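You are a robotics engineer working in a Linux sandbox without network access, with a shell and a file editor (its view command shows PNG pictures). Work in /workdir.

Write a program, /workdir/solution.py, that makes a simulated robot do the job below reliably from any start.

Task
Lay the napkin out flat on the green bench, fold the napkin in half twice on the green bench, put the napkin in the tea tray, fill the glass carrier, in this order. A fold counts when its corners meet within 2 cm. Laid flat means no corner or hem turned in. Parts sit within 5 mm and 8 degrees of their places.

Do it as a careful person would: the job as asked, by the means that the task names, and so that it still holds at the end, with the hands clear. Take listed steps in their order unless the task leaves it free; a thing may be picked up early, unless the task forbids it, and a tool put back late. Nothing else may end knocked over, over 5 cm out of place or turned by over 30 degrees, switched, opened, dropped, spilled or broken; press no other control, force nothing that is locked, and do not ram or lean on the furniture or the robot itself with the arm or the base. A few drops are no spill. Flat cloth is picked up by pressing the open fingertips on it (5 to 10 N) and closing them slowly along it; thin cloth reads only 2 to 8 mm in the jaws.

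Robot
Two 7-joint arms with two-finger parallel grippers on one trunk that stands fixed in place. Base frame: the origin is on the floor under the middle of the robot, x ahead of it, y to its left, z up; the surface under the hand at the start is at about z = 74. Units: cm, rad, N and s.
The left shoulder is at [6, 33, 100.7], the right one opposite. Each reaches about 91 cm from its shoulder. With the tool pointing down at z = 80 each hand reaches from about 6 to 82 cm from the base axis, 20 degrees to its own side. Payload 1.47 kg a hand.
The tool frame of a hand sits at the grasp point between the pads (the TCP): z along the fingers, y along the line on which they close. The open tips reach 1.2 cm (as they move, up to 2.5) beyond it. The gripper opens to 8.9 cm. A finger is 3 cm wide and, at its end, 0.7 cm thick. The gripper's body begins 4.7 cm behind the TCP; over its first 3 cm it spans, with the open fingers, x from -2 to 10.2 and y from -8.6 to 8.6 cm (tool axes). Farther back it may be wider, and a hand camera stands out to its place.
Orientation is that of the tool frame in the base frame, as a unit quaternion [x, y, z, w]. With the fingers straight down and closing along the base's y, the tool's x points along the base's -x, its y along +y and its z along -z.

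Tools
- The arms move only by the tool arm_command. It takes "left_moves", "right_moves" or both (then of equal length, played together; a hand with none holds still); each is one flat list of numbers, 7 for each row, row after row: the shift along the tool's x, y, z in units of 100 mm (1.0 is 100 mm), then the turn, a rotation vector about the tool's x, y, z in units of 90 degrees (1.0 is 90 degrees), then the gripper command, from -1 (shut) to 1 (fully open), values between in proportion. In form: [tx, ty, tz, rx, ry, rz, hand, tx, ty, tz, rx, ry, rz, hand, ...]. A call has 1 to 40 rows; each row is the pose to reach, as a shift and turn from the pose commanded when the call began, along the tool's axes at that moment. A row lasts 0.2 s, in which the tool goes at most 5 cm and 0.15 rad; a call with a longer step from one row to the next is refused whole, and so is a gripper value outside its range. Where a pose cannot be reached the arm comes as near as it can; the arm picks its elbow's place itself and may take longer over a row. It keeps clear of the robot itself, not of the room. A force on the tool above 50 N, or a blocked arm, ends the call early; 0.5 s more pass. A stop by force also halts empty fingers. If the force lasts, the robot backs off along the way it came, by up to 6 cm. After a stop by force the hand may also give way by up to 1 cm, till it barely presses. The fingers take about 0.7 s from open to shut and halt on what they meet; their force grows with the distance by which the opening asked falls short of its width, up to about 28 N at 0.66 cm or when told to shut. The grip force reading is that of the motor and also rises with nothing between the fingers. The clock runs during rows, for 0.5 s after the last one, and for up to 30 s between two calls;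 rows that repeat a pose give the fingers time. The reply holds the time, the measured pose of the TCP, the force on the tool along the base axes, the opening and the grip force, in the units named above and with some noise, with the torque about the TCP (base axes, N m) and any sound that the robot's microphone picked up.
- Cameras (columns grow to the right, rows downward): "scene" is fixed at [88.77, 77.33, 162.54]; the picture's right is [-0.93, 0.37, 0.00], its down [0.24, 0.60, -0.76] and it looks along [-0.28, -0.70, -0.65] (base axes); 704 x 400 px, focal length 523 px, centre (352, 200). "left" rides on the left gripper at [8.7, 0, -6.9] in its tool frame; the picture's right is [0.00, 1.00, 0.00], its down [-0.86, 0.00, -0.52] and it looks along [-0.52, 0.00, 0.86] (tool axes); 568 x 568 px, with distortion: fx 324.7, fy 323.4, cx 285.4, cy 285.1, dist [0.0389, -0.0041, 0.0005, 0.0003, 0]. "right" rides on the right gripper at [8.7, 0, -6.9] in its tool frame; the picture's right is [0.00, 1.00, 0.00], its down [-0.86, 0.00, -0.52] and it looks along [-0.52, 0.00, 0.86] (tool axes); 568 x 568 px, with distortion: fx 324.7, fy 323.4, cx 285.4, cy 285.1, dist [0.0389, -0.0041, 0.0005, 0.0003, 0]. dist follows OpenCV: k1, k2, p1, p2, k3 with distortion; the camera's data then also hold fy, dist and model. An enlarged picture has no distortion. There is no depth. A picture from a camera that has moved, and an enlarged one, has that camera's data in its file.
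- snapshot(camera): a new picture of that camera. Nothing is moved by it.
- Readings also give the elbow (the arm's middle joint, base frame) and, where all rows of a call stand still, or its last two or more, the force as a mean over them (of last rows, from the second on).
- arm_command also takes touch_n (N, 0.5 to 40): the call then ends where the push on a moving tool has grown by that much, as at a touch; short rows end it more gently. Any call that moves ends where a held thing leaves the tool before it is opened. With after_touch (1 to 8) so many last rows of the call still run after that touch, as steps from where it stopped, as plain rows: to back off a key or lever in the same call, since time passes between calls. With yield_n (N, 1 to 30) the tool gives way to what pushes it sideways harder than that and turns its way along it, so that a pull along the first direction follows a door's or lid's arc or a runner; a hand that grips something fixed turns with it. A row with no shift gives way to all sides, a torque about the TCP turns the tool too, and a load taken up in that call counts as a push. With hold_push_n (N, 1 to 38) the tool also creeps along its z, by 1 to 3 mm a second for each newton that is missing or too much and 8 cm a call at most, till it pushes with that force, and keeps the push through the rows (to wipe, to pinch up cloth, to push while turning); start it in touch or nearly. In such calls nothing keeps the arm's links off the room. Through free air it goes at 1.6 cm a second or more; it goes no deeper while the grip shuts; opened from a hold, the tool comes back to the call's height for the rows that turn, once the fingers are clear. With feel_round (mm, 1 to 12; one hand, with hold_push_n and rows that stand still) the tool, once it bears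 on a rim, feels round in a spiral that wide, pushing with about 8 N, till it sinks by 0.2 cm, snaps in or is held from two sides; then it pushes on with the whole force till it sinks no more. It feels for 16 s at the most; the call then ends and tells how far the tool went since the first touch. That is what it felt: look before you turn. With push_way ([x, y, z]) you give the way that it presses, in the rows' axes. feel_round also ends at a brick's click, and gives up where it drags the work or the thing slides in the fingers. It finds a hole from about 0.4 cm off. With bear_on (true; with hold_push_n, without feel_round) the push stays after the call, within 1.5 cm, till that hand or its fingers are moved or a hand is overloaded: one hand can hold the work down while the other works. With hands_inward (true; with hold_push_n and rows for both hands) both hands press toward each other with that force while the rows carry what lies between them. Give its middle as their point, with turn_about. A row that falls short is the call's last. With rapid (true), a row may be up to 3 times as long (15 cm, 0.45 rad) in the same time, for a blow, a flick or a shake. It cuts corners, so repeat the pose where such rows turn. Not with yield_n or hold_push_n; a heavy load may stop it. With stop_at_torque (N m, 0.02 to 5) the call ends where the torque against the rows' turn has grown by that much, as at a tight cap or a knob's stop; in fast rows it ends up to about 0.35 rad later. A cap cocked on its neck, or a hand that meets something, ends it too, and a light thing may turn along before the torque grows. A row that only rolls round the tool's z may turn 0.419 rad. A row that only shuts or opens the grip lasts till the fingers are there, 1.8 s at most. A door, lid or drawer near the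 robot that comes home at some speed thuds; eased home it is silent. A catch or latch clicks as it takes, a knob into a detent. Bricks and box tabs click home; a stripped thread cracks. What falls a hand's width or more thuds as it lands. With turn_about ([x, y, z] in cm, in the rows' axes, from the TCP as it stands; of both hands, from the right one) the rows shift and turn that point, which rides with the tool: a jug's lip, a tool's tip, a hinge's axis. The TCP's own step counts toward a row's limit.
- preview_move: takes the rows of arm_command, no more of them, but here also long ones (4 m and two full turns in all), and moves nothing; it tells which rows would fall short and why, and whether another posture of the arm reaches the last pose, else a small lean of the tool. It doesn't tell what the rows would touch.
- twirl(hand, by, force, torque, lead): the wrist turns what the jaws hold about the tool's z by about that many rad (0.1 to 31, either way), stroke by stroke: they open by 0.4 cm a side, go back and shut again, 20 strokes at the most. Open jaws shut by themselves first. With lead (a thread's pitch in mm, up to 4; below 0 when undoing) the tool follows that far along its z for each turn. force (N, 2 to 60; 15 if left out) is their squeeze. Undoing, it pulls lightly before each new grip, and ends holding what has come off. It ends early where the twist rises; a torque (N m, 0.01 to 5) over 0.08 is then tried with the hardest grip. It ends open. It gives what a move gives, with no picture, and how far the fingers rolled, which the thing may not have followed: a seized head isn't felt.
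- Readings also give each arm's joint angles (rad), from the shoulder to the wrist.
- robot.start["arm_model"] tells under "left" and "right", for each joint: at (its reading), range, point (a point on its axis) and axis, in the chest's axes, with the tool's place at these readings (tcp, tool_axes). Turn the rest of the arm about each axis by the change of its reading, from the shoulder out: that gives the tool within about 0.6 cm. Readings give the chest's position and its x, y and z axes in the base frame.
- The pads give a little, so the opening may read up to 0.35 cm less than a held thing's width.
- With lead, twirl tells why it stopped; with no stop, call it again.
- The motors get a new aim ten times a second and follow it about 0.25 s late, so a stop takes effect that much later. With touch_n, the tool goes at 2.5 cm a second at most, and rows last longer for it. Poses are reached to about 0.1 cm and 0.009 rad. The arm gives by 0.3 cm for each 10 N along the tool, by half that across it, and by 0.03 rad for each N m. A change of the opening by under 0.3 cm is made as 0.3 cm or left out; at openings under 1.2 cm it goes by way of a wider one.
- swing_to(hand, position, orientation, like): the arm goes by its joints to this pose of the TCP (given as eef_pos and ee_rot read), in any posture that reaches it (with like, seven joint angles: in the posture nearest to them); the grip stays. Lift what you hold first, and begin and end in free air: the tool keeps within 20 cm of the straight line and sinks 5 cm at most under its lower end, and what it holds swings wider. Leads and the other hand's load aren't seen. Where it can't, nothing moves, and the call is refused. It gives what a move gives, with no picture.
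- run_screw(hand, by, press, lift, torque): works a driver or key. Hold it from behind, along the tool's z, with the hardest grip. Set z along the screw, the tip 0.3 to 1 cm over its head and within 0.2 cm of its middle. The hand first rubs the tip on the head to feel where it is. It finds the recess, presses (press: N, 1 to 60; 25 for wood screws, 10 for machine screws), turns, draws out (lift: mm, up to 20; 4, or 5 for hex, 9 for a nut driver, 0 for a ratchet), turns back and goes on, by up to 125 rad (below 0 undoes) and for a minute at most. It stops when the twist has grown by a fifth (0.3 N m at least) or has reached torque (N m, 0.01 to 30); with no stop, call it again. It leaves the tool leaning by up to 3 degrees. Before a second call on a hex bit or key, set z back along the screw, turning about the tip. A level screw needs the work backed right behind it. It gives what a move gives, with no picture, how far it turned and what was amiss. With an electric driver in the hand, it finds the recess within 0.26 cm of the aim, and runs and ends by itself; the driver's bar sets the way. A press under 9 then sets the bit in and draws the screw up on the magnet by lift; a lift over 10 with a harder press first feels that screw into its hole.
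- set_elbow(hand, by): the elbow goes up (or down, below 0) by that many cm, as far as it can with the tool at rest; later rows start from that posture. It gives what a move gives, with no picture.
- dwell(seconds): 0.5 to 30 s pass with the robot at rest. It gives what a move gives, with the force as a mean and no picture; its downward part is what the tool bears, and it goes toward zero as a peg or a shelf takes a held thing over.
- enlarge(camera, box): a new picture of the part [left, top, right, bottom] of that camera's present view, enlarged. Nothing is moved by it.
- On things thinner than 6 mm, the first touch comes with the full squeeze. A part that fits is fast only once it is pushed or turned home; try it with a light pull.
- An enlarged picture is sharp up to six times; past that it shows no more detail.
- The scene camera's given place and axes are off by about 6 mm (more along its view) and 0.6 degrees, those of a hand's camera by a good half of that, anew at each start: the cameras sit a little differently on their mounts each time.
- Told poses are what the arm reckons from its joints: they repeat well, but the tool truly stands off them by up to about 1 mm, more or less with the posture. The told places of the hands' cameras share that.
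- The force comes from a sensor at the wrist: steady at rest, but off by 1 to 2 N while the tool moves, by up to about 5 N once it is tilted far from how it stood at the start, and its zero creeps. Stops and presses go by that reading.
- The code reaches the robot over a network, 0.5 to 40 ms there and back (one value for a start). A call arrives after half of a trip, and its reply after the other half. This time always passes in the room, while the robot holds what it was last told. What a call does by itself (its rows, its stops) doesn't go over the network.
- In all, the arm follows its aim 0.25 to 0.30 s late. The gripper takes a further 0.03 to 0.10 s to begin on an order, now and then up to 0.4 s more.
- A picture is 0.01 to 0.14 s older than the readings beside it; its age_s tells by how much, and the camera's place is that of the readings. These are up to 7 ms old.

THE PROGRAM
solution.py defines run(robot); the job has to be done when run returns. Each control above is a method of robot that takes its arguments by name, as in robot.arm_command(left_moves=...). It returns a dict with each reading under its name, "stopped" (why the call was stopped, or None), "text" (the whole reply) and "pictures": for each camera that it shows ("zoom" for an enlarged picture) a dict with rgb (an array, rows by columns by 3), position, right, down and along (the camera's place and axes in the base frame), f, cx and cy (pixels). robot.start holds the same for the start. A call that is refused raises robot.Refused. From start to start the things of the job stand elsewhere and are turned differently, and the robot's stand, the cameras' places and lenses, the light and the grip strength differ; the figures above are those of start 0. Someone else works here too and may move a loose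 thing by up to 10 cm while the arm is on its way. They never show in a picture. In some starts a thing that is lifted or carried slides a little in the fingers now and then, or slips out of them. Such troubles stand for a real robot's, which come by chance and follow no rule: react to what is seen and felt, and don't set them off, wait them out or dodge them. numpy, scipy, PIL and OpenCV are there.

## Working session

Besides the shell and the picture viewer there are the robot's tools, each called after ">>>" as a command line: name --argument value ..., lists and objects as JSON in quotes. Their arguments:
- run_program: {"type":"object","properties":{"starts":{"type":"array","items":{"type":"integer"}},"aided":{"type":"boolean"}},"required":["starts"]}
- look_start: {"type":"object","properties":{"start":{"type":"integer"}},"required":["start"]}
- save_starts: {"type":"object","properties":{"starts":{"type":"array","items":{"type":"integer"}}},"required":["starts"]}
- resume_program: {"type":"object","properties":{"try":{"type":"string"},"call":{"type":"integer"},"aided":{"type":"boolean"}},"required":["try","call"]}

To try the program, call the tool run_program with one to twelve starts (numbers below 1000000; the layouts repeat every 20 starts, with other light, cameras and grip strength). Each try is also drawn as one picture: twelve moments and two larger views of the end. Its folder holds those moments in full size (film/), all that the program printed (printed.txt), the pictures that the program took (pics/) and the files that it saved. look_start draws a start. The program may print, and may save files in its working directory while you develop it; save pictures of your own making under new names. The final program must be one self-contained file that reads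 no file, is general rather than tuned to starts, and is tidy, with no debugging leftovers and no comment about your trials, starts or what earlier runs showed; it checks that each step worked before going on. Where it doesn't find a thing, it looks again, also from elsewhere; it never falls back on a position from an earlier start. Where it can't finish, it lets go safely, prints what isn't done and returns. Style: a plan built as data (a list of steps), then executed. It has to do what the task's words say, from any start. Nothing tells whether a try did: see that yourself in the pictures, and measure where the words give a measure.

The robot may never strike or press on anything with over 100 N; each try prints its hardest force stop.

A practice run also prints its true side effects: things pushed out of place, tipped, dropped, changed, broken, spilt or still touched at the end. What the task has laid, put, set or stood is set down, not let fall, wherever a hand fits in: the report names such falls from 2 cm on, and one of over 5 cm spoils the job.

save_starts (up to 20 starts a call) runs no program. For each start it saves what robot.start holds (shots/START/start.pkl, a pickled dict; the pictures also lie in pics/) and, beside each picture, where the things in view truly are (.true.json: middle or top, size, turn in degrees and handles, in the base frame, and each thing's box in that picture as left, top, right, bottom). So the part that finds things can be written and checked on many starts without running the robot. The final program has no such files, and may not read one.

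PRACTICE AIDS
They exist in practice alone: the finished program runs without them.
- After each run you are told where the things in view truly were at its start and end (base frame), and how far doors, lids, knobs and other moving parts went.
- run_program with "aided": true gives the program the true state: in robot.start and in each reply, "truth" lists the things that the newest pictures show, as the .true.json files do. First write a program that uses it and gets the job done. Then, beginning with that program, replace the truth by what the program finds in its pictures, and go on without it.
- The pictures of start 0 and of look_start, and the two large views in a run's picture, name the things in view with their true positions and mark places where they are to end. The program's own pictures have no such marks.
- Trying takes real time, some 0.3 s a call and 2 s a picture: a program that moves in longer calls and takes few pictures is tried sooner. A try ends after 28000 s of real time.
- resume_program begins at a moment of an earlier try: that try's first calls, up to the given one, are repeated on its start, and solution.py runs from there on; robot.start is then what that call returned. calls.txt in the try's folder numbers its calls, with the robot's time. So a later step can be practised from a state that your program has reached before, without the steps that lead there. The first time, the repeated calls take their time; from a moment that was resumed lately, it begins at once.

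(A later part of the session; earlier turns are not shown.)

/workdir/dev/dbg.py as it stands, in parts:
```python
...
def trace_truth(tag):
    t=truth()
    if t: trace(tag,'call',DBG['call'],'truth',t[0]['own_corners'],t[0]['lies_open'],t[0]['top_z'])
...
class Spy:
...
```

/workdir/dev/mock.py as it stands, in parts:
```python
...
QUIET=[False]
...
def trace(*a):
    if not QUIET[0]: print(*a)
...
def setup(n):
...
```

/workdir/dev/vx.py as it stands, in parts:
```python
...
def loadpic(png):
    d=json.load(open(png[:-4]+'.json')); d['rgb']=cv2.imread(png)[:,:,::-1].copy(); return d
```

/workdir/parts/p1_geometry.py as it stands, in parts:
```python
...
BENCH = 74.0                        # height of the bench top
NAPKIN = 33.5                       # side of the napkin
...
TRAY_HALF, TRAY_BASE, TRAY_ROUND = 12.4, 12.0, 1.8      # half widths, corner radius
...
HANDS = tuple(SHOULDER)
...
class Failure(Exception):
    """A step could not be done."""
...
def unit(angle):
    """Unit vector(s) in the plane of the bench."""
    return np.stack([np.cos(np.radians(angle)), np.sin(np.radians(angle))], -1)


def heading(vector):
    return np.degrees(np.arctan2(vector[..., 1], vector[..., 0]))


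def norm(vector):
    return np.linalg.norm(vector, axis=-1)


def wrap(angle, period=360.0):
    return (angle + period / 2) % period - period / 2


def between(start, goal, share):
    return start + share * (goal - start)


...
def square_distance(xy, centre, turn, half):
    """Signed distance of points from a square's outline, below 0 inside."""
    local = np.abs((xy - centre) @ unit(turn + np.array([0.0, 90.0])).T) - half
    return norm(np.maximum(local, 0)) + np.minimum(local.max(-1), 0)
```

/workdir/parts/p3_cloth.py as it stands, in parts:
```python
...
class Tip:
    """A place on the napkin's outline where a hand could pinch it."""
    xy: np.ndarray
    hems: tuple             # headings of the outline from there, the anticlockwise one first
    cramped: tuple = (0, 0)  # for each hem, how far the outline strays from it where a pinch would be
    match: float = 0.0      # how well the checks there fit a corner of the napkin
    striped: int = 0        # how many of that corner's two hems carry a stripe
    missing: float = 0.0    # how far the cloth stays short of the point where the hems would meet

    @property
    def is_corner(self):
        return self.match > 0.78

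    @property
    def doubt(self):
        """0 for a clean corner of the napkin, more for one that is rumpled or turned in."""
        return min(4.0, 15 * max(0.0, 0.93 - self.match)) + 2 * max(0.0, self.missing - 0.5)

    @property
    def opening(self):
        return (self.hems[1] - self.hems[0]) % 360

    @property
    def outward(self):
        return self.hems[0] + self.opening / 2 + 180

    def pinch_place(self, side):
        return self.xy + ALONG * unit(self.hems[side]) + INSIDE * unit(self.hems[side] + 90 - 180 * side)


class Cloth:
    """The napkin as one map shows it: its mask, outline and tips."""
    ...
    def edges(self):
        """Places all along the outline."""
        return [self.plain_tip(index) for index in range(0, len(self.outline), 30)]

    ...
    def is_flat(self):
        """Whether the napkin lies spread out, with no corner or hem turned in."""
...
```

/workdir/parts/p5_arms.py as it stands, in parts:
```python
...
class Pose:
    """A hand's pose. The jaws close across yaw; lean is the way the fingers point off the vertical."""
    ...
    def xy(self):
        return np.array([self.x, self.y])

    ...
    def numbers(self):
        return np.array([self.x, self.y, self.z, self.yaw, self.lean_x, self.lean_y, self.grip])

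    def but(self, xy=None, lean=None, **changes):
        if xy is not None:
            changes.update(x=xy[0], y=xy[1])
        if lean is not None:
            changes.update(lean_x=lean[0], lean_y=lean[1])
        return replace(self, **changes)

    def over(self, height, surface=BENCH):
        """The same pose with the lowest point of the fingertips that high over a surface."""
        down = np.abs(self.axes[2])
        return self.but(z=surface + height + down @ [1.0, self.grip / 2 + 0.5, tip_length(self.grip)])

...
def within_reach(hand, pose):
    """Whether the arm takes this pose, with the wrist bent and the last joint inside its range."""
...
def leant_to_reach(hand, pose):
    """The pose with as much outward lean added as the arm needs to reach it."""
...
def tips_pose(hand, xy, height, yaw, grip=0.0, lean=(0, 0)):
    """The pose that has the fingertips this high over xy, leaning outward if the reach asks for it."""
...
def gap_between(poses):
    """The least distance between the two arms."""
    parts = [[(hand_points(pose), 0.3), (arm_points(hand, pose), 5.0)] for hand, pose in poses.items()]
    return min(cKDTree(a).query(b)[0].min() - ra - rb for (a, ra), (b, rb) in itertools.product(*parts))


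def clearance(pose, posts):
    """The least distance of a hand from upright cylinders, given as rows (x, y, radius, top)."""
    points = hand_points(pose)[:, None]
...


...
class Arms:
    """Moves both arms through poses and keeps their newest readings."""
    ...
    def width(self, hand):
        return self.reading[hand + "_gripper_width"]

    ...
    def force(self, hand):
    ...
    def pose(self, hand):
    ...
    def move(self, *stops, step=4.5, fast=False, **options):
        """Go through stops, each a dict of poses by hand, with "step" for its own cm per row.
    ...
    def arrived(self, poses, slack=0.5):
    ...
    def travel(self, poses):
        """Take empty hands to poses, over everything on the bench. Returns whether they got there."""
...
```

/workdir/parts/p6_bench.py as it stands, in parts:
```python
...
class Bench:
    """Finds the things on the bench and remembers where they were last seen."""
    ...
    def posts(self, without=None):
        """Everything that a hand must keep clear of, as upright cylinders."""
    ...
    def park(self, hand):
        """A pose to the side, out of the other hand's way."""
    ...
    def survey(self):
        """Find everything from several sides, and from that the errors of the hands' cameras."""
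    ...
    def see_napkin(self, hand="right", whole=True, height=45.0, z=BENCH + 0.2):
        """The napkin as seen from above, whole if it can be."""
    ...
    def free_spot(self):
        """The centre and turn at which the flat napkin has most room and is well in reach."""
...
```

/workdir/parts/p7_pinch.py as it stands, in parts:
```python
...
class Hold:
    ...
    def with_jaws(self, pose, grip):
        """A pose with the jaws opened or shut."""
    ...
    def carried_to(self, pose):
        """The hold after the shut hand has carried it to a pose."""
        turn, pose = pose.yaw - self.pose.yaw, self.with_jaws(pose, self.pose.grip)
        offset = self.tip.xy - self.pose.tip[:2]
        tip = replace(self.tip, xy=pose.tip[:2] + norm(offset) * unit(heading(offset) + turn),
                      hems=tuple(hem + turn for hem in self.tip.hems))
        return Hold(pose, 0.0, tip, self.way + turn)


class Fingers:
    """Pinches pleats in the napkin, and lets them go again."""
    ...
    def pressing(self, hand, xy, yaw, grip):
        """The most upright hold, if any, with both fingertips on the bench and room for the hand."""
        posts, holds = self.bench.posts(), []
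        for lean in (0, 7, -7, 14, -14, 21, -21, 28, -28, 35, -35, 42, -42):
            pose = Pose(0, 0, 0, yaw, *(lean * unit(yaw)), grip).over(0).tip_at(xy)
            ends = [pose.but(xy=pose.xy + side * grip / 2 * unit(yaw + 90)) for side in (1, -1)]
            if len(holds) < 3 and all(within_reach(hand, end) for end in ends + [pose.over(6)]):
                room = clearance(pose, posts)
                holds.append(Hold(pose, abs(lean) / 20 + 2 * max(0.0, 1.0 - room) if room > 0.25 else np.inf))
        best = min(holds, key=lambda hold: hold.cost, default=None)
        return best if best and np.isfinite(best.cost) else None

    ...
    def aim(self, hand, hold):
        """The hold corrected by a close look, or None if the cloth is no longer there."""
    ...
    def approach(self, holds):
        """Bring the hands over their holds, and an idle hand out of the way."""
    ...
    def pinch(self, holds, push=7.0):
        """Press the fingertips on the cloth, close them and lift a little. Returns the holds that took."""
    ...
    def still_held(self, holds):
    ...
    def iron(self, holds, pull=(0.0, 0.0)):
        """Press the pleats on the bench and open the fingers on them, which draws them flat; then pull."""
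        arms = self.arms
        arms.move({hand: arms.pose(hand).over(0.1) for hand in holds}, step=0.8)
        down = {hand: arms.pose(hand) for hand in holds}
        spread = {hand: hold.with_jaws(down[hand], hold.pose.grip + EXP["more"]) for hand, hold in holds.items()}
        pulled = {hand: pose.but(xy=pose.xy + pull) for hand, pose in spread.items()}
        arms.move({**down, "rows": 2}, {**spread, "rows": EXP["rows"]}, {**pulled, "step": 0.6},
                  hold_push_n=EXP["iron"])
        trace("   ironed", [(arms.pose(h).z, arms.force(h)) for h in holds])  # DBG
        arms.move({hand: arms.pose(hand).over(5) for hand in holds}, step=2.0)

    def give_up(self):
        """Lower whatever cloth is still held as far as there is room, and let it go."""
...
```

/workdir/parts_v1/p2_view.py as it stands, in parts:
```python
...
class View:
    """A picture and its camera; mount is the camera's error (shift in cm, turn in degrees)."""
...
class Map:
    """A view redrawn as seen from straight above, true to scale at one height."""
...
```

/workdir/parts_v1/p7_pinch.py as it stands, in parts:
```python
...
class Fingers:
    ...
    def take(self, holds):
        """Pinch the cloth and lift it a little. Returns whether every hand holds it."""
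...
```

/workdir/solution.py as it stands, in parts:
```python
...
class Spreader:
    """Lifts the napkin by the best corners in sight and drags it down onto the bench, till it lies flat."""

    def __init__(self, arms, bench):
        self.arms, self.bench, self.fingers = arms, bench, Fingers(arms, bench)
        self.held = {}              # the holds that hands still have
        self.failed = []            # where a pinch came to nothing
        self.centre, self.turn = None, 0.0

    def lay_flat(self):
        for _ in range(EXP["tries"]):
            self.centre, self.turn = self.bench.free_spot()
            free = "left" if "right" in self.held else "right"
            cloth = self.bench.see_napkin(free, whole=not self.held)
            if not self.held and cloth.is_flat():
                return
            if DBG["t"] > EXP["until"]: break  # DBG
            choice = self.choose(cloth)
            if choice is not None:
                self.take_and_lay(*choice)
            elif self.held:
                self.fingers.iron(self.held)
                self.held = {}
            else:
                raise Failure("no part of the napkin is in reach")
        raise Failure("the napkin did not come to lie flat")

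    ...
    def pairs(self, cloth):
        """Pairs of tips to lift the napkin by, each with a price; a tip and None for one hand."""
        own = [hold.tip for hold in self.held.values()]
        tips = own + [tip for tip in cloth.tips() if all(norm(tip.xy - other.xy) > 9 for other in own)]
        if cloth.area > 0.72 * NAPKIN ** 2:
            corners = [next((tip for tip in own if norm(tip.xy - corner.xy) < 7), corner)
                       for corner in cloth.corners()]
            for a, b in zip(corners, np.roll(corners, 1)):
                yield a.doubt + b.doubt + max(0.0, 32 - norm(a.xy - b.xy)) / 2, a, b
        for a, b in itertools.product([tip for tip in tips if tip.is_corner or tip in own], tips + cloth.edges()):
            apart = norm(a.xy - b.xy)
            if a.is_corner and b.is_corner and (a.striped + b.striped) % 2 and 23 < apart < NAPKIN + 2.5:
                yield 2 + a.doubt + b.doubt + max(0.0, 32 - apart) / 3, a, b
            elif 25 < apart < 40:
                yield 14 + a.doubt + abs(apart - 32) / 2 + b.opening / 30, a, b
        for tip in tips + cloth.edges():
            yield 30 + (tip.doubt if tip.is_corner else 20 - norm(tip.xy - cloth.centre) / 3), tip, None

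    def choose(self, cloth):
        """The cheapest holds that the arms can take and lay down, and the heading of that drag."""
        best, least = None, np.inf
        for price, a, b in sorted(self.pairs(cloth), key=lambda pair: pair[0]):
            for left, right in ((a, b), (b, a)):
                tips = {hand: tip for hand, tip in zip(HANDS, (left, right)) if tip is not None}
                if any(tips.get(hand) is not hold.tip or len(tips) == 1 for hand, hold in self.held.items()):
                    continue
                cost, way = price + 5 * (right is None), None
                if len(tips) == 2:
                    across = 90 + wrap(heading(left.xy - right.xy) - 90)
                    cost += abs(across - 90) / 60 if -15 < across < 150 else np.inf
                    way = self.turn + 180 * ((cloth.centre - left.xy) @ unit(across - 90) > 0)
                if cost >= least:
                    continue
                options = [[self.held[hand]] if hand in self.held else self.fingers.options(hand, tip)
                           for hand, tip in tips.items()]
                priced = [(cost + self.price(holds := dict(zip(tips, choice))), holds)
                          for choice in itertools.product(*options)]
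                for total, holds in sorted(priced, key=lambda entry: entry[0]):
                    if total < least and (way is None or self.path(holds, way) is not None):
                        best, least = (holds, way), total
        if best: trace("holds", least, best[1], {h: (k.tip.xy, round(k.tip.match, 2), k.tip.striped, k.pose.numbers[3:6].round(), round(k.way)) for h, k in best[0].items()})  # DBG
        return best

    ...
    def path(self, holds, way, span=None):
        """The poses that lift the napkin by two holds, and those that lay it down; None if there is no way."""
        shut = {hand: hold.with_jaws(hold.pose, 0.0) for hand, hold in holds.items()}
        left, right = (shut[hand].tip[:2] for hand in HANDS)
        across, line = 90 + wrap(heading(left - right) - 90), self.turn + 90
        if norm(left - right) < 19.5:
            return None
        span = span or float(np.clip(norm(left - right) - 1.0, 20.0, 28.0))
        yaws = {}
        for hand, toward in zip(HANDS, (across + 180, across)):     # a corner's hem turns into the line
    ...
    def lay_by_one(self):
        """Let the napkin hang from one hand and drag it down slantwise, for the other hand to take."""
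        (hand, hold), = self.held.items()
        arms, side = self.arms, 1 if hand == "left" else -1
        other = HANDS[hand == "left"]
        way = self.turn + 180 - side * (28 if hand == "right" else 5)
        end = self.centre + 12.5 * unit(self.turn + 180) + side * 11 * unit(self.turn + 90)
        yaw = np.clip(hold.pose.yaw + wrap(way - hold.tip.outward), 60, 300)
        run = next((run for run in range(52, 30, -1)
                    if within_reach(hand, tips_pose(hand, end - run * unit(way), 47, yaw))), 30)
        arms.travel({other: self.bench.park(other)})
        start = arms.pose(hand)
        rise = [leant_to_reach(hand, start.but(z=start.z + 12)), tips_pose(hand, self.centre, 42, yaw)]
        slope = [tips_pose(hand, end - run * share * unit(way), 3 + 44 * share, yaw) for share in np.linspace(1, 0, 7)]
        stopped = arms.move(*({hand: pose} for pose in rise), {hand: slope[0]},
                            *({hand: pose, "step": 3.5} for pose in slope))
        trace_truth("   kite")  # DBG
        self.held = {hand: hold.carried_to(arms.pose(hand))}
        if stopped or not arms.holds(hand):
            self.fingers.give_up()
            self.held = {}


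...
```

```bash
cd /workdir && python3 - <<'E'
p='/workdir/parts/p7_pinch.py'; s=open(p).read()
s=s.replace('''        posts, holds = self.bench.posts(), []
''','''        posts, holds, tray = self.bench.posts(), [], self.bench.tray
        if square_distance(xy, tray[:2], tray[2], TRAY_HALF) < 0:
            return None
''')
s=s.replace('{**pulled, "step": 0.6}','{**pulled, "step": 0.9}')
open(p,'w').write(s)
E
cat > parts/p8_napkin.py <<'E'
# ---------------------------------------------------------------- laying the napkin out
BACK = 3.0          # a hand lands this far short, so that the cloth ahead of its fingers is not turned under


def slope(length, run):
    """Places (distance left to go, height) that lay down cloth of this length: gently at first."""
    gentle = float(np.clip(run - length, 4.0, 12.0))
    return [(run, length + 1.5), (run - gentle, length - 2.0), (0.0, 4.2)]


class Spreader:
    """Lifts the napkin by the best corners in sight and drags it down onto the bench, till it lies flat."""

    def __init__(self, arms, bench):
        self.arms, self.bench, self.fingers = arms, bench, Fingers(arms, bench)
        self.held = {}              # the holds that hands still have
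        self.failed = []            # where a pinch came to nothing
        self.centre, self.turn = None, 0.0

    def lay_flat(self):
        for _ in range(EXP["tries"]):
            self.centre, self.turn = self.bench.free_spot()
            free = "left" if "right" in self.held else "right"
            cloth = self.bench.see_napkin(free, whole=not self.held)
            if not self.held and cloth.is_flat():
                return
            if DBG["t"] > EXP["until"]: break  # DBG
            choice = self.choose(cloth)
            if choice is not None and all(choice[0].get(hand) is hold for hand, hold in self.held.items()):
                self.take_and_lay(*choice)
            elif self.held:
                self.let_go(self.held)
            else:
                raise Failure("no part of the napkin is in reach")
        raise Failure("the napkin did not come to lie flat")

    def let_go(self, hands, pull=(0.0, 0.0)):
        self.fingers.iron({hand: self.held.pop(hand) for hand in list(hands)}, pull)

    def note_holds(self):
        self.held = {hand: hold.carried_to(self.arms.pose(hand))
                     for hand, hold in self.fingers.still_held(self.held).items()}

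    def take_and_lay(self, holds, way):
        new = {hand: hold for hand, hold in holds.items() if hand not in self.held}
        reached = self.fingers.approach(new)
        aimed = {hand: self.fingers.aim(hand, hold) if reached else None for hand, hold in new.items()}
        if None not in aimed.values():
            self.held.update(self.fingers.pinch(aimed))
        self.note_holds()
        self.failed += [hold.pose.xy for hand, hold in new.items() if hand not in self.held
                        and (aimed[hand] is None or None not in aimed.values())]
        if len(self.held) == len(holds):
            self.failed = []
            if len(holds) == 1 or not self.lay_by_two(way) and self.held:
                self.lay_by_one()
            self.bench.napkin = self.centre

    def pairs(self, cloth):
        """Pairs of tips to lift the napkin by, each with a price; a tip and None for one hand."""
        own = [hold.tip for hold in self.held.values()]
        tips = own + [tip for tip in cloth.tips() if all(norm(tip.xy - other.xy) > 9 for other in own)]
        if cloth.area > 0.72 * NAPKIN ** 2:
            corners = [next((tip for tip in own if norm(tip.xy - corner.xy) < 7), corner)
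                       for corner in cloth.corners()]
            for a, b in zip(corners, np.roll(corners, 1)):
                alike = a.is_corner and b.is_corner and (a.striped + b.striped) % 2 == 0
                yield a.doubt + b.doubt + 3 * alike + max(0.0, 32 - norm(a.xy - b.xy)) / 2, a, b
        for a, b in itertools.product([tip for tip in tips if tip.is_corner or tip in own], tips + cloth.edges()):
            apart = norm(a.xy - b.xy)
            if a.is_corner and b.is_corner and (a.striped + b.striped) % 2 and 23 < apart < NAPKIN + 2.5:
                yield 2 + a.doubt + b.doubt + max(0.0, 32 - apart) / 3, a, b
            elif 25 < apart < 40:
                yield 14 + a.doubt + b.doubt / 2 + abs(apart - 32) / 2 + b.opening / 30, a, b
        for tip in [] if own else tips + cloth.edges():
            yield 30 + (tip.doubt if tip.is_corner else 20 - norm(tip.xy - cloth.centre) / 3), tip, None

    def choose(self, cloth):
        """The cheapest holds that the arms can take and lay down, and the heading of that drag."""
        best, least = None, np.inf
        for price, a, b in sorted(self.pairs(cloth), key=lambda pair: pair[0]):
            for left, right in ((a, b), (b, a)):
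                tips = {hand: tip for hand, tip in zip(HANDS, (left, right)) if tip is not None}
                kept = {hand: hold for hand, hold in self.held.items() if tips[hand] is hold.tip}
                cost, way = price + 5 * (right is None) + 5 * (len(kept) < len(self.held)), None
                if len(tips) == 2:
                    across = 90 + wrap(heading(left.xy - right.xy) - 90)
                    cost += abs(across - 90) / 60 if -15 < across < 150 else np.inf
                    way = self.turn + 180 * ((cloth.centre - left.xy) @ unit(across - 90) > 0)
                if cost >= least:
                    continue
                options = [[kept[hand]] if hand in kept else self.fingers.options(hand, tip)
                           for hand, tip in tips.items()]
                priced = [(cost + self.price(holds := dict(zip(tips, choice))), holds)
                          for choice in itertools.product(*options)]
                for total, holds in sorted(priced, key=lambda entry: entry[0]):
                    if total < least and (way is None or self.path(holds, way) is not None):
                        best, least = (holds, way), total
        if best: trace("holds", least, best[1], {h: (k.tip.xy, round(k.tip.match, 2), k.tip.striped, k.pose.numbers[3:6].round(), round(k.way)) for h, k in best[0].items()})  # DBG
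        return best

    def price(self, holds):
        """What speaks against these holds; jaws that close across the hem keep the napkin wide."""
        cost = sum(hold.cost + sum(3 for place in self.failed if norm(hold.pose.xy - place) < 2)
                   for hold in holds.values())
        if len(holds) == 2:
            across = heading(holds["left"].tip.xy - holds["right"].tip.xy)
            cost += sum(abs(wrap(hold.way - across - 90, 180)) / 30 for hold in holds.values())
        return cost

    @staticmethod
    def by_hem(holds):
        a, b = (hold.tip for hold in holds.values())
        return (a.missing is not None and b.missing is not None
                or a.is_corner and b.is_corner and (a.striped + b.striped) % 2 == 1)

    def path(self, holds, way, span=None):
        """The poses that lift the napkin by two holds, and those that lay it down; None if there is no way."""
        shut = {hand: hold.with_jaws(hold.pose, 0.0) for hand, hold in holds.items()}
        left, right = (shut[hand].tip[:2] for hand in HANDS)
        if norm(left - right) < 19.5:
            return None
        across, line = 90 + wrap(heading(holds["left"].tip.xy - holds["right"].tip.xy) - 90), self.turn + 90
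        span = span or float(np.clip(norm(left - right) - 1.0, 20.0, 28.0))
        yaws, offsets, outside = {}, {}, []
        for hand, toward in zip(HANDS, (across + 180, across)):     # a corner's hem turns into the line
            tip = holds[hand].tip
            turn = line - across + tip.is_corner * min((wrap(toward - hem) for hem in tip.hems), key=abs)
            yaws[hand] = shut[hand].yaw + turn
            outside.append(turned(tip.xy - shut[hand].tip[:2], turn))
        ahead = np.clip(np.array(outside) @ unit(way), 1.5, 6.0) if self.by_hem(holds) else np.full(2, 7.0)
        aside = -np.mean(outside, 0) @ unit(line) if self.by_hem(holds) else 0.0
        length = NAPKIN - max(3.0, ahead.mean()) if self.by_hem(holds) else 31.0
        for hand, side, gap in zip(HANDS, (1, -1), ahead):
            offsets[hand] = side * span / 2 * unit(line) + (ahead.mean() - gap) * unit(way)

        def poses(middle, height, turn=0.0, yaws=yaws):
            return {hand: tips_pose(hand, middle + turned(offset, turn), height, yaws[hand])
                    for hand, offset in offsets.items()}

        for shift in sorted(np.arange(-3, 5, 0.5), key=abs):
            end = self.centre + (NAPKIN / 2 - ahead.mean()) * unit(way) + (aside - shift) * unit(line)
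            landing = {hand: self.landing(hand, holds[hand], end + offsets[hand], yaws[hand], way) for hand in holds}
            if None not in landing.values():
                break
        else:
            return None
        run = next((run for run in range(int(length) + 14, 26, -1) if (end - run * unit(way))[0] > 24 and all(
            within_reach(*entry) for entry in poses(end - run * unit(way), length + 1.5).items())), None)
        if run is None:
            return None
        rise = [{hand: leant_to_reach(hand, pose.over(12)) for hand, pose in shut.items()}]
        for share in (0.33, 0.66, 1):
            rise.append(poses(between((left + right) / 2, self.centre + aside * unit(line), share),
                              min(length + 6, between(18, 1.6 * length, share)), (1 - share) * (across - line),
                              {hand: between(shut[hand].yaw, yaws[hand], share) for hand in holds}))
        down = [poses(end - rest * unit(way), height) for rest, height in slope(length, run)]
        down.insert(2, poses(end - (run - 8) / 2 * unit(way), length / 2))
        down[-1] = {hand: pose.over(4.2) for hand, pose in landing.items()}
        landed = {hand: pose.over(0.6).but(xy=pose.xy - BACK * unit(way)) for hand, pose in landing.items()}
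        opened = {hand: hold.pose for hand, hold in holds.items()}
        if min(gap_between(stop) for stop in [opened, shut, *rise, down[0], landed]) < 2.5:
            return None
        return rise, down, landed

    def landing(self, hand, hold, xy, yaw, way):
        """The pose, if any, in which a shut hand can press its pleat on the bench, open and draw it to xy."""
        opened = hold.with_jaws(Pose(*xy, 0, yaw, grip=0.0), hold.pose.grip + EXP["more"])
        room = self.fingers.pressing(hand, opened.xy, yaw, opened.grip)
        if room is None or clearance(room.pose.but(xy=room.pose.xy - BACK * unit(way)), self.bench.posts()) < 0.25:
            return None
        return hold.with_jaws(room.pose, 0.0)

    def shake(self, way):
        """Shake the hanging napkin out."""
        now = {hand: self.arms.pose(hand) for hand in self.held}
        trace_truth("   before shake")  # DBG
        self.arms.move(*({**{hand: pose.but(xy=pose.xy + side * 7 * unit(way)) for hand, pose in now.items()},
                          "step": 14.5} for side in (1, -1) * 4), {**now, "rows": 1}, {**now, "rows": 5}, fast=True)
        trace_truth("   shaken")  # DBG

    def lay_by_two(self, way):
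        """Let the napkin hang from both hands, draw it taut and drag it down. False if that went wrong."""
        arms, holds = self.arms, self.held
        path = self.path(holds, way)
        done = path is not None and not arms.move(*path[0]) and all(map(arms.holds, HANDS))
        if done:
            arms.move({hand: arms.pose(hand).but(xy=arms.pose(hand).xy + 9 * side * unit(self.turn + 90))
                       for hand, side in zip(HANDS, (1, -1))}, step=1.0, touch_n=2.5)
            taut = (arms.pose("left").tip - arms.pose("right").tip)[:2] @ unit(self.turn + 90)
            trace("   taut", taut, [arms.force(h) for h in HANDS], [arms.width(h) for h in HANDS])  # DBG
            trace_truth("   hung")  # DBG
            rise, down, landed = self.path(holds, way, float(np.clip(taut - EXP["slack"], 20.0, 31.0))) or path
            if EXP["mode"] == "shake":
                arms.move(rise[-1])
                self.shake(way)
            if EXP["mode"] == "fling":
                arms.move(rise[-1], *({**stop, "step": 11.0} for stop in down[:1] + down[2:]),
                          {**down[-1], "rows": 2}, {**landed, "step": 1.2}, fast=True)
            else:
                arms.move(rise[-1], *({**stop, "step": 4.0} for stop in down), down[-1], {**landed, "step": 1.2})
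            done = arms.arrived(landed, 1.0) and all(map(arms.holds, HANDS))
            trace_truth("   laid %s" % [arms.pose(h).tip[:2].round(1) for h in holds])  # DBG
        self.note_holds()
        if done:
            kept = [] if self.by_hem(holds) else [hand for hand in HANDS if holds[hand].tip.is_corner][-1:]
            self.let_go([hand for hand in HANDS if hand not in kept], (0 if kept else BACK + 0.5) * unit(way))
        elif len(self.held) == 2:
            self.fingers.give_up()
            self.held = {}
        return done

    def lay_by_one(self):
        """Let the napkin hang from one hand and drag it down slantwise, for the other hand to take."""
        (hand, hold), = self.held.items()
        arms, side = self.arms, 1 if hand == "left" else -1
        other, length = HANDS[hand == "left"], 43.5
        way = self.turn + 180 - side * (28 if hand == "right" else 5)
        end = self.centre + 12.5 * unit(self.turn + 180) + side * 11 * unit(self.turn + 90)
        yaw = np.clip(hold.pose.yaw + wrap(way - hold.tip.outward), 60, 300)
        run = next((run for run in range(54, 30, -1)
                    if within_reach(hand, tips_pose(hand, end - run * unit(way), length + 1.5, yaw))), 30)
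        arms.travel({other: self.bench.park(other)})
        start = arms.pose(hand)
        stopped = arms.move({hand: leant_to_reach(hand, start.but(z=start.z + 12))},
                            {hand: tips_pose(hand, self.centre, length + 4, yaw)})
        if EXP["mode"] == "shake":
            self.shake(way)
        down = [{hand: tips_pose(hand, end - rest * unit(way), height, yaw)} for rest, height in slope(length, run)]
        down.insert(2, {hand: tips_pose(hand, end - (run - 10) / 2 * unit(way), length / 2, yaw)})
        if EXP["mode"] == "fling":
            stopped = stopped or arms.move(*({**stop, "step": 11.0} for stop in down[:1] + down[2:]), fast=True)
        else:
            stopped = stopped or arms.move(*down, step=4.0)
        trace_truth("   kite")  # DBG
        self.note_holds()
        if stopped:
            self.fingers.give_up()
            self.held = {}


E
python3 - <<'E'
p='/workdir/parts/p1_geometry.py'; s=open(p).read()
s=s.replace('''def between(''','''def turned(vector, angle):
    return norm(vector) * unit(heading(vector) + angle)


def between(''')
open(p,'w').write(s)
p='/workdir/parts/p7_pinch.py'; s=open(p).read()
s=s.replace('''        offset = self.tip.xy - self.pose.tip[:2]
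        tip = replace(self.tip, xy=pose.tip[:2] + norm(offset) * unit(heading(offset) + turn),''','''        tip = replace(self.tip, xy=pose.tip[:2] + turned(self.tip.xy - self.pose.tip[:2], turn),''')
open(p,'w').write(s)
p='/workdir/parts/p3_cloth.py'; s=open(p).read()
s=s.replace("missing: float = 0.0    # how far the cloth stays short of the point where the hems would meet","missing: float = None   # at a spread napkin's corner, how far the cloth stays short of it")
s=s.replace("2 * max(0.0, self.missing - 0.5)","2 * max(0.0, (self.missing or 0.0) - 0.5)")
open(p,'w').write(s)
E
cat > dev/x1.py <<'E'
import os
EXP=dict(rows=4,more=0.6,iron=4,slack=0.7,mode='slow',tries=14,until=140)
def run(robot):
    v=int(os.getcwd().split('start')[-1]); robot=Spy(robot)
    EXP.update([dict(),dict(mode='shake',slack=1.0),dict(mode='fling',slack=1.0)][v%3])
    trace(EXP)
    arms=Arms(robot); bench=Bench(arms); nap=Spreader(arms,bench)
    try:
        bench.survey()
        nap.lay_flat(); trace('FLAT')
    except Failure as e: trace('FAIL',e)
E
cat > dev/t3.py <<'E'
exec(open('/workdir/dev/mock.py').read())
k=0
for run,n in (('019',4),('019',6),('019',7),('019',11),('019',9)):
  for f in sorted(glob.glob(f'/workdir/runs/{run}_start{n}/pics/*right.png'))[4:]:
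    p=loadpic(f)
    if p['position'][2]<115: continue
    r,arms,b=setup(n); r.pic=p; s=Spreader(arms,b); s.centre,s.turn=b.free_spot(); k+=1; EXP['mode']=['slow','shake','fling'][k%3]
    c=Cloth(Map(View(p),s.centre,28,BENCH+.2)); t=_time.time()
    if not c.found: continue
    print('==',run,n,f[-14:],s.centre,s.turn,'area %.2f'%(c.area/NAPKIN**2)); ch=s.choose(c); t1=_time.time()-t
    QUIET[0]=True
    if ch: s.take_and_lay(*ch)
    QUIET[0]=False; print('   %.1f s  %.1f s sim %.0f'%(t1,_time.time()-t,r.t),list(s.held))
    if s.held: s.choose(c)
E
python3 dev/build.py dev dev/x1.py; python3 dev/t3.py 2>&1 | sed 's/np.float64//g; s/array//g; s/[(),]//g; s/  */ /g' | cut -c1-170 | head -90
```

```text
1296 lines
== 019 4 /019_right.png [ 48.75 -24.85] 0.0 area 0.18
holds 30.48668666322726 None {'right': [ 37.21 -30.38] 0.94 1 [64. 0. 0.] 154}
 0.1 s 0.2 s sim 19 ['right']
holds 27.294341428279097 0.0 {'left': [ 54.46 -20.68] 0.47 0 [ 67. -5. -13.] 337 'right': [ 30.52 -35.86] 0.94 1 [74. 0. 0.] 164}
== 019 4 /051_right.png [ 48.75 -24.85] 0.0 area 0.43
holds 20.898455690972785 0.0 {'left': [ 54.39 -18.19] 0.94 0 [32. 0. 0.] 302 'right': [ 29.88 -38.5 ] 0.82 0 [189. -0. -0.] 279}
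 0.3 s 0.5 s sim 20 ['right']
holds 23.806296101579047 0.0 {'left': [ 54.39 -18.19] 0.94 0 [32. 0. 0.] 302 'right': [ 59.65 -44.3 ] 0.82 0 [243. 0. 0.] 333}
== 019 4 /053_right.png [ 48.75 -24.85] 0.0 area 0.43
holds 21.226679329804305 0.0 {'left': [ 54.57 -18.17] 0.96 0 [32. 0. 0.] 302 'right': [ 30.09 -38.45] 0.79 0 [188. -0. -0.] 278}
 0.2 s 0.4 s sim 21 ['right']
holds 24.009511427357587 0.0 {'left': [ 54.57 -18.17] 0.96 0 [32. 0. 0.] 302 'right': [ 59.66 -44.28] 0.79 0 [243. -0. 0.] 333}
== 019 4 /072_right.png [ 48.75 -24.85] 0.0 area 0.79
holds 6.568354858138934 0.0 {'left': [67.93 -7.5 ] 0.95 0 [ 86. -1. -21.] 356 'right': [ 65.89 -40.93] 0.82 1 [64. 0. 0.] 334}
 0.7 s 0.9 s sim 25 []
== 019 4 /091_right.png [ 48.75 -24.85] 0.0 area 0.79
holds 5.75948785910437 180.0 {'left': [66.08 -7.71] 0.95 0 [186. 21. 2.] 96 'right': [ 37.42 -12.41] 0.92 1 [195. -0. -0.] 105}
 0.8 s 1.1 s sim 22 []
== 019 4 /110_right.png [ 48.75 -24.85] 0.0 area 0.83
holds 2.8982039578642436 180.0 {'left': [ 37.66 -11.02] 0.92 1 [97. -0. 0.] 187 'right': [ 38.15 -43.85] 0.95 2 [93. -0. 0.] 183}
 0.3 s 0.5 s sim 22 []
== 019 6 /019_right.png [ 50.05 -29.55] 0.0 area 0.18
holds 30.442895940355363 None {'right': [ 41.92 -35.79] 0.94 1 [65. 0. 0.] 155}
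 0.1 s 0.2 s sim 19 ['right']
holds 29.991489596165877 180.0 {'left': [ 55.73 -25.01] 0.0 0 [ 67. -16. -39.] 337 'right': [ 31.82 -40.6 ] 0.94 1 [74. -0. 0.] 164}
== 019 6 /051_right.png [ 50.05 -29.55] 0.0 area 0.35
holds 25.741070108397267 0.0 {'left': [ 47.37 -11.78] 0.89 1 [27. 6. 3.] 117 'right': [ 31.55 -43.93] 0.0 0 [97. -0. 0.] 187}
 1.0 s 1.5 s sim 19 ['left']
holds 23.484031213267762 180.0 {'left': [ 51.36 -14.08] 0.89 1 [ 88. -1. -14.] 178 'right': [ 29.26 -29.85] 0.0 0 [202. -0. -0.] 292}
== 019 6 /053_right.png [ 50.05 -29.55] 0.0 area 0.36
holds 26.30000479952281 0.0 {'left': [ 47.68 -11.42] 0.88 0 [27. 6. 3.] 117 'right': [ 31.77 -44.21] 0.41 1 [98. -0. 0.] 188}
 1.3 s 1.8 s sim 21 ['left']
holds 24.11647136901443 180.0 {'left': [ 51.25 -14.36] 0.88 0 [ 92. 0. -14.] 182 'right': [ 29.23 -29.15] 0.0 0 [200. -0. -0.] 290}
== 019 6 /073_right.png [ 50.05 -29.55] 0.0 area 0.52
holds 22.238292125372357 180.0 {'left': [ 41.82 -34.81] 0.95 2 [134. 15. -15.] 224 'right': [ 65.31 -56.78] 0.76 1 [130. -0. 0.] 220}
 0.5 s 0.8 s sim 26 ['left']
holds 26.334309810036412 180.0 {'left': [ 38.12 -11.61] 0.95 2 [81. -0. -0.] 171 'right': [ 49.02 -39.87] 0.0 0 [55. 0. 0.] 145}
== 019 6 /075_right.png [ 50.05 -29.55] 0.0 area 0.51
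holds 22.387018195986872 180.0 {'left': [ 41.69 -35.57] 0.95 2 [134. 15. -15.] 224 'right': [ 64.93 -57.39] 0.75 1 [128. -0. 0.] 218}
 0.5 s 0.8 s sim 19 ['left']
holds 25.71177390385912 180.0 {'left': [ 38.11 -11.62] 0.95 2 [81. -0. -0.] 171 'right': [ 49.06 -40.75] 0.0 0 [56. 0. 0.] 326}
== 019 6 /096_right.png [ 50.05 -29.55] 0.0 area 0.86
holds 7.944033897514109 180.0 {'left': [ 31.53 -14.35] 0.95 1 [88. 0. 0.] 178 'right': [ 31.12 -43.78] 0.44 1 [74. 0. 0.] 164}
 2.0 s 2.3 s sim 22 []
== 019 7 /019_right.png [ 48.75 -27.7 ] 0.0 area 0.18
holds 30.504178242384196 None {'right': [ 32.81 -34.81] 0.93 1 [65. 0. 0.] 155}
 0.1 s 0.2 s sim 20 ['right']
== 019 7 /051_right.png [ 48.75 -27.7 ] 0.0 area 0.42
holds 25.805570506282077 0.0 {'left': [ 32.31 -14.64] 0.0 0 [181. -0. -0.] 91 'right': [ 52.09 -33.08] 0.92 0 [141. -0. 0.] 51}
 2.1 s 2.3 s sim 20 ['right']
holds 26.042846288997428 0.0 {'left': [ 39.63 -16.21] 0.0 0 [69. 0. 0.] 339 'right': [ 61.22 -41.16] 0.92 0 [108. 0. -0.] 18}
== 019 7 /053_right.png [ 48.75 -27.7 ] 0.0 area 0.42
holds 25.752349594559895 0.0 {'left': [ 32.33 -15.79] 0.38 1 [181. -0. -0.] 91 'right': [ 52.24 -34.04] 0.93 0 [144. -0. 0.] 54}
 2.2 s 2.4 s sim 22 ['right']
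holds 25.288591964393706 0.0 {'left': [ 34.59 -14.13] 0.0 0 [145. -6. 4.] 55 'right': [ 61.21 -41.05] 0.93 0 [111. 0. -0.] 21}
== 019 7 /073_right.png [ 48.75 -27.7 ] 0.0 area 0.38
holds 30.205492079897503 180.0 {'left': [ 68. -13.85] 0.37 0 [102. 6. -27.] 12 'right': [ 43.02 -39.18] 0.78 1 [77. 0. 0.] 167}
 3.1 s 3.6 s sim 26 ['right']
== 019 7 /092_right.png [ 48.75 -27.7 ] 0.0 area 0.42
holds 25.786052535297184 0.0 {'left': [ 35.5 -13.93] 0.5 0 [141. -0. 0.] 51 'right': [ 53.92 -31.35] 0.92 2 [133. -0. 0.] 43}
 0.5 s 0.7 s sim 19 ['right']
holds 26.44194596054655 0.0 {'left': [ 35.5 -13.93] 0.5 0 [141. -0. 0.] 51 'right': [ 60.89 -43.47] 0.92 2 [86. 0. 0.] -4}
== 019 7 /094_right.png [ 48.75 -27.7 ] 0.0 area 0.42
holds 25.564293451540525 0.0 {'left': [ 36.64 -13.73] 0.53 0 [142. -0. 0.] 52 'right': [ 55.02 -31.18] 0.93 2 [132. -0. 0.] 42}
 0.5 s 0.7 s sim 21 ['right']
holds 25.67723821878365 0.0 {'left': [ 36.91 -14.15] 0.0 0 [136. -0. 0.] 46 'right': [ 60.86 -43.48] 0.93 2 [86. 0. 0.] -4}
== 019 11 /019_right.png [ 50.05 -16.95] 0.0 area 0.18
holds 30.713319645239235 None {'right': [ 42.68 -25.27] 0.92 1 [244. -0. -0.] 154}
 0.1 s 0.2 s sim 19 ['right']
== 019 11 /050_right.png [ 50.05 -16.95] 0.0 area 0.60
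holds 10.638058535296874 0.0 {'left': [ 62.94 -19.68] 0.93 0 [126. 8. -11.] 36 'right': [ 33.63 -32.65] 0.87 1 [160. -0. 0.] 250}
 0.5 s 1.0 s sim 22 []
== 019 11 /071_right.png [ 50.05 -16.95] 0.0 area 0.68
holds 11.658827162540831 0.0 {'left': [69.31 -2.92] 0.94 0 [-6. 14. -1.] 84 'right': [ 64.47 -32.25] 0.78 1 [297. 0. -0.] 207}
 2.5 s 3.0 s sim 21 []
== 019 11 /090_right.png [ 50.05 -16.95] 0.0 area 0.76
holds 1.7540417929977936 180.0 {'left': [38.68 -2.73] 0.91 1 [103. -0. 0.] 193 'right': [ 40.05 -34.58] 0.95 2 [274. 0. -0.] 184}
 0.2 s 0.4 s sim 26 []
== 019 9 /020_right.png [ 48.75 -24.15] 0.0 area 0.18
holds 30.60896052793314 None {'right': [ 32.48 -31.03] 0.93 1 [245. -0. -0.] 155}
 0.1 s 0.2 s sim 13 ['right']
== 019 9 /051_right.png [ 48.75 -24.15] 0.0 area 0.53
holds 9.517140907774579 0.0 {'left': [ 56.87 -19.69] 0.94 0 [132. 5. -5.] 42 'right': [ 30.95 -38.98] 0.89 1 [193. -0. -0.] 283}
 0.2 s 0.4 s sim 22 []
== 019 9 /073_right.png [ 48.75 -24.15] 0.0 area 0.84
holds 2.585930234998307 0.0 {'left': [64.11 -3.12] 0.97 0 [99. -0. 0.] 9 'right': [ 69.58 -35.93] 0.91 1 [279. 0. -0.] 9}
 0.4 s 0.6 s sim 25 []
== 019 9 /092_right.png [ 48.75 -24.15] 0.0 area 0.98
holds 2.3843244773108 0.0 {'left': [65.34 -5.07] 0.94 0 [87. -0. -7.] 357 'right': [ 63.96 -38.99] 0.9 1 [267. -0. -0.] 357}
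 0.5 s 0.7 s sim 19 []
```

```bash
cd /workdir && ls && ls parts dev runs && wc -l parts/*.py dev/*.py
```

```text
dev
parts
parts_v1
pics
runs
shots
solution.py
start0
viz
dev:
build.py
dbg.py
draw.py
e1.py
e2.py
e3.py
e4.py
e5.py
e6.py
e7.py
last.sh
load.py
mock.py
mont.py
room.py
sheet.py
short.py
t1.py
t2.py
t3.py
vx.py
x1.py
x2.py
x3.py
x4.py
xl.py
xlib.py
xm.py

parts:
p1_geometry.py
p2_view.py
p3_cloth.py
p4_things.py
p5_arms.py
p6_bench.py
p7_pinch.py
p8_napkin.py

runs:
002_start0
003_start0
004_start1
004_start13
004_start2
004_start3
004_start4
004_start7
005_start13
006_start13
007_start13
008_start13
009_start21
009_start26
009_start28
009_start29
009_start31
009_start32
009_start34
009_start36
010_start6
011_start0
011_start1
011_start2
011_start3
011_start6
011_start7
012_start0
012_start1
012_start2
012_start3
013_start0
013_start1
013_start10
013_start11
013_start2
013_start3
013_start4
013_start5
013_start6
013_start7
013_start8
013_start9
014_start4
015_start0
016_start9
017_start0
017_start1
017_start10
017_start11
017_start14
017_start2
017_start3
017_start4
017_start5
017_start7
017_start8
017_start9
018_start4
019_start0
019_start1
019_start10
019_start11
019_start2
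019_start3
019_start4
019_start5
019_start6
019_start7
019_start8
019_start9
   83 parts/p1_geometry.py
   90 parts/p2_view.py
  137 parts/p3_cloth.py
  155 parts/p4_things.py
  266 parts/p5_arms.py
  139 parts/p6_bench.py
  123 parts/p7_pinch.py
  241 parts/p8_napkin.py
    8 dev/build.py
   38 dev/dbg.py
   12 dev/draw.py
   20 dev/e1.py
    9 dev/e2.py
   13 dev/e3.py
    9 dev/e4.py
    9 dev/e5.py
   17 dev/e6.py
   15 dev/e7.py
    4 dev/load.py
   44 dev/mock.py
   15 dev/mont.py
   31 dev/room.py
    9 dev/sheet.py
   13 dev/short.py
   14 dev/t1.py
   20 dev/t2.py
   14 dev/t3.py
    5 dev/vx.py
   11 dev/x1.py
   31 dev/x2.py
   36 dev/x3.py
   26 dev/x4.py
   20 dev/xl.py
  102 dev/xlib.py
   39 dev/xm.py
 1818 total
```

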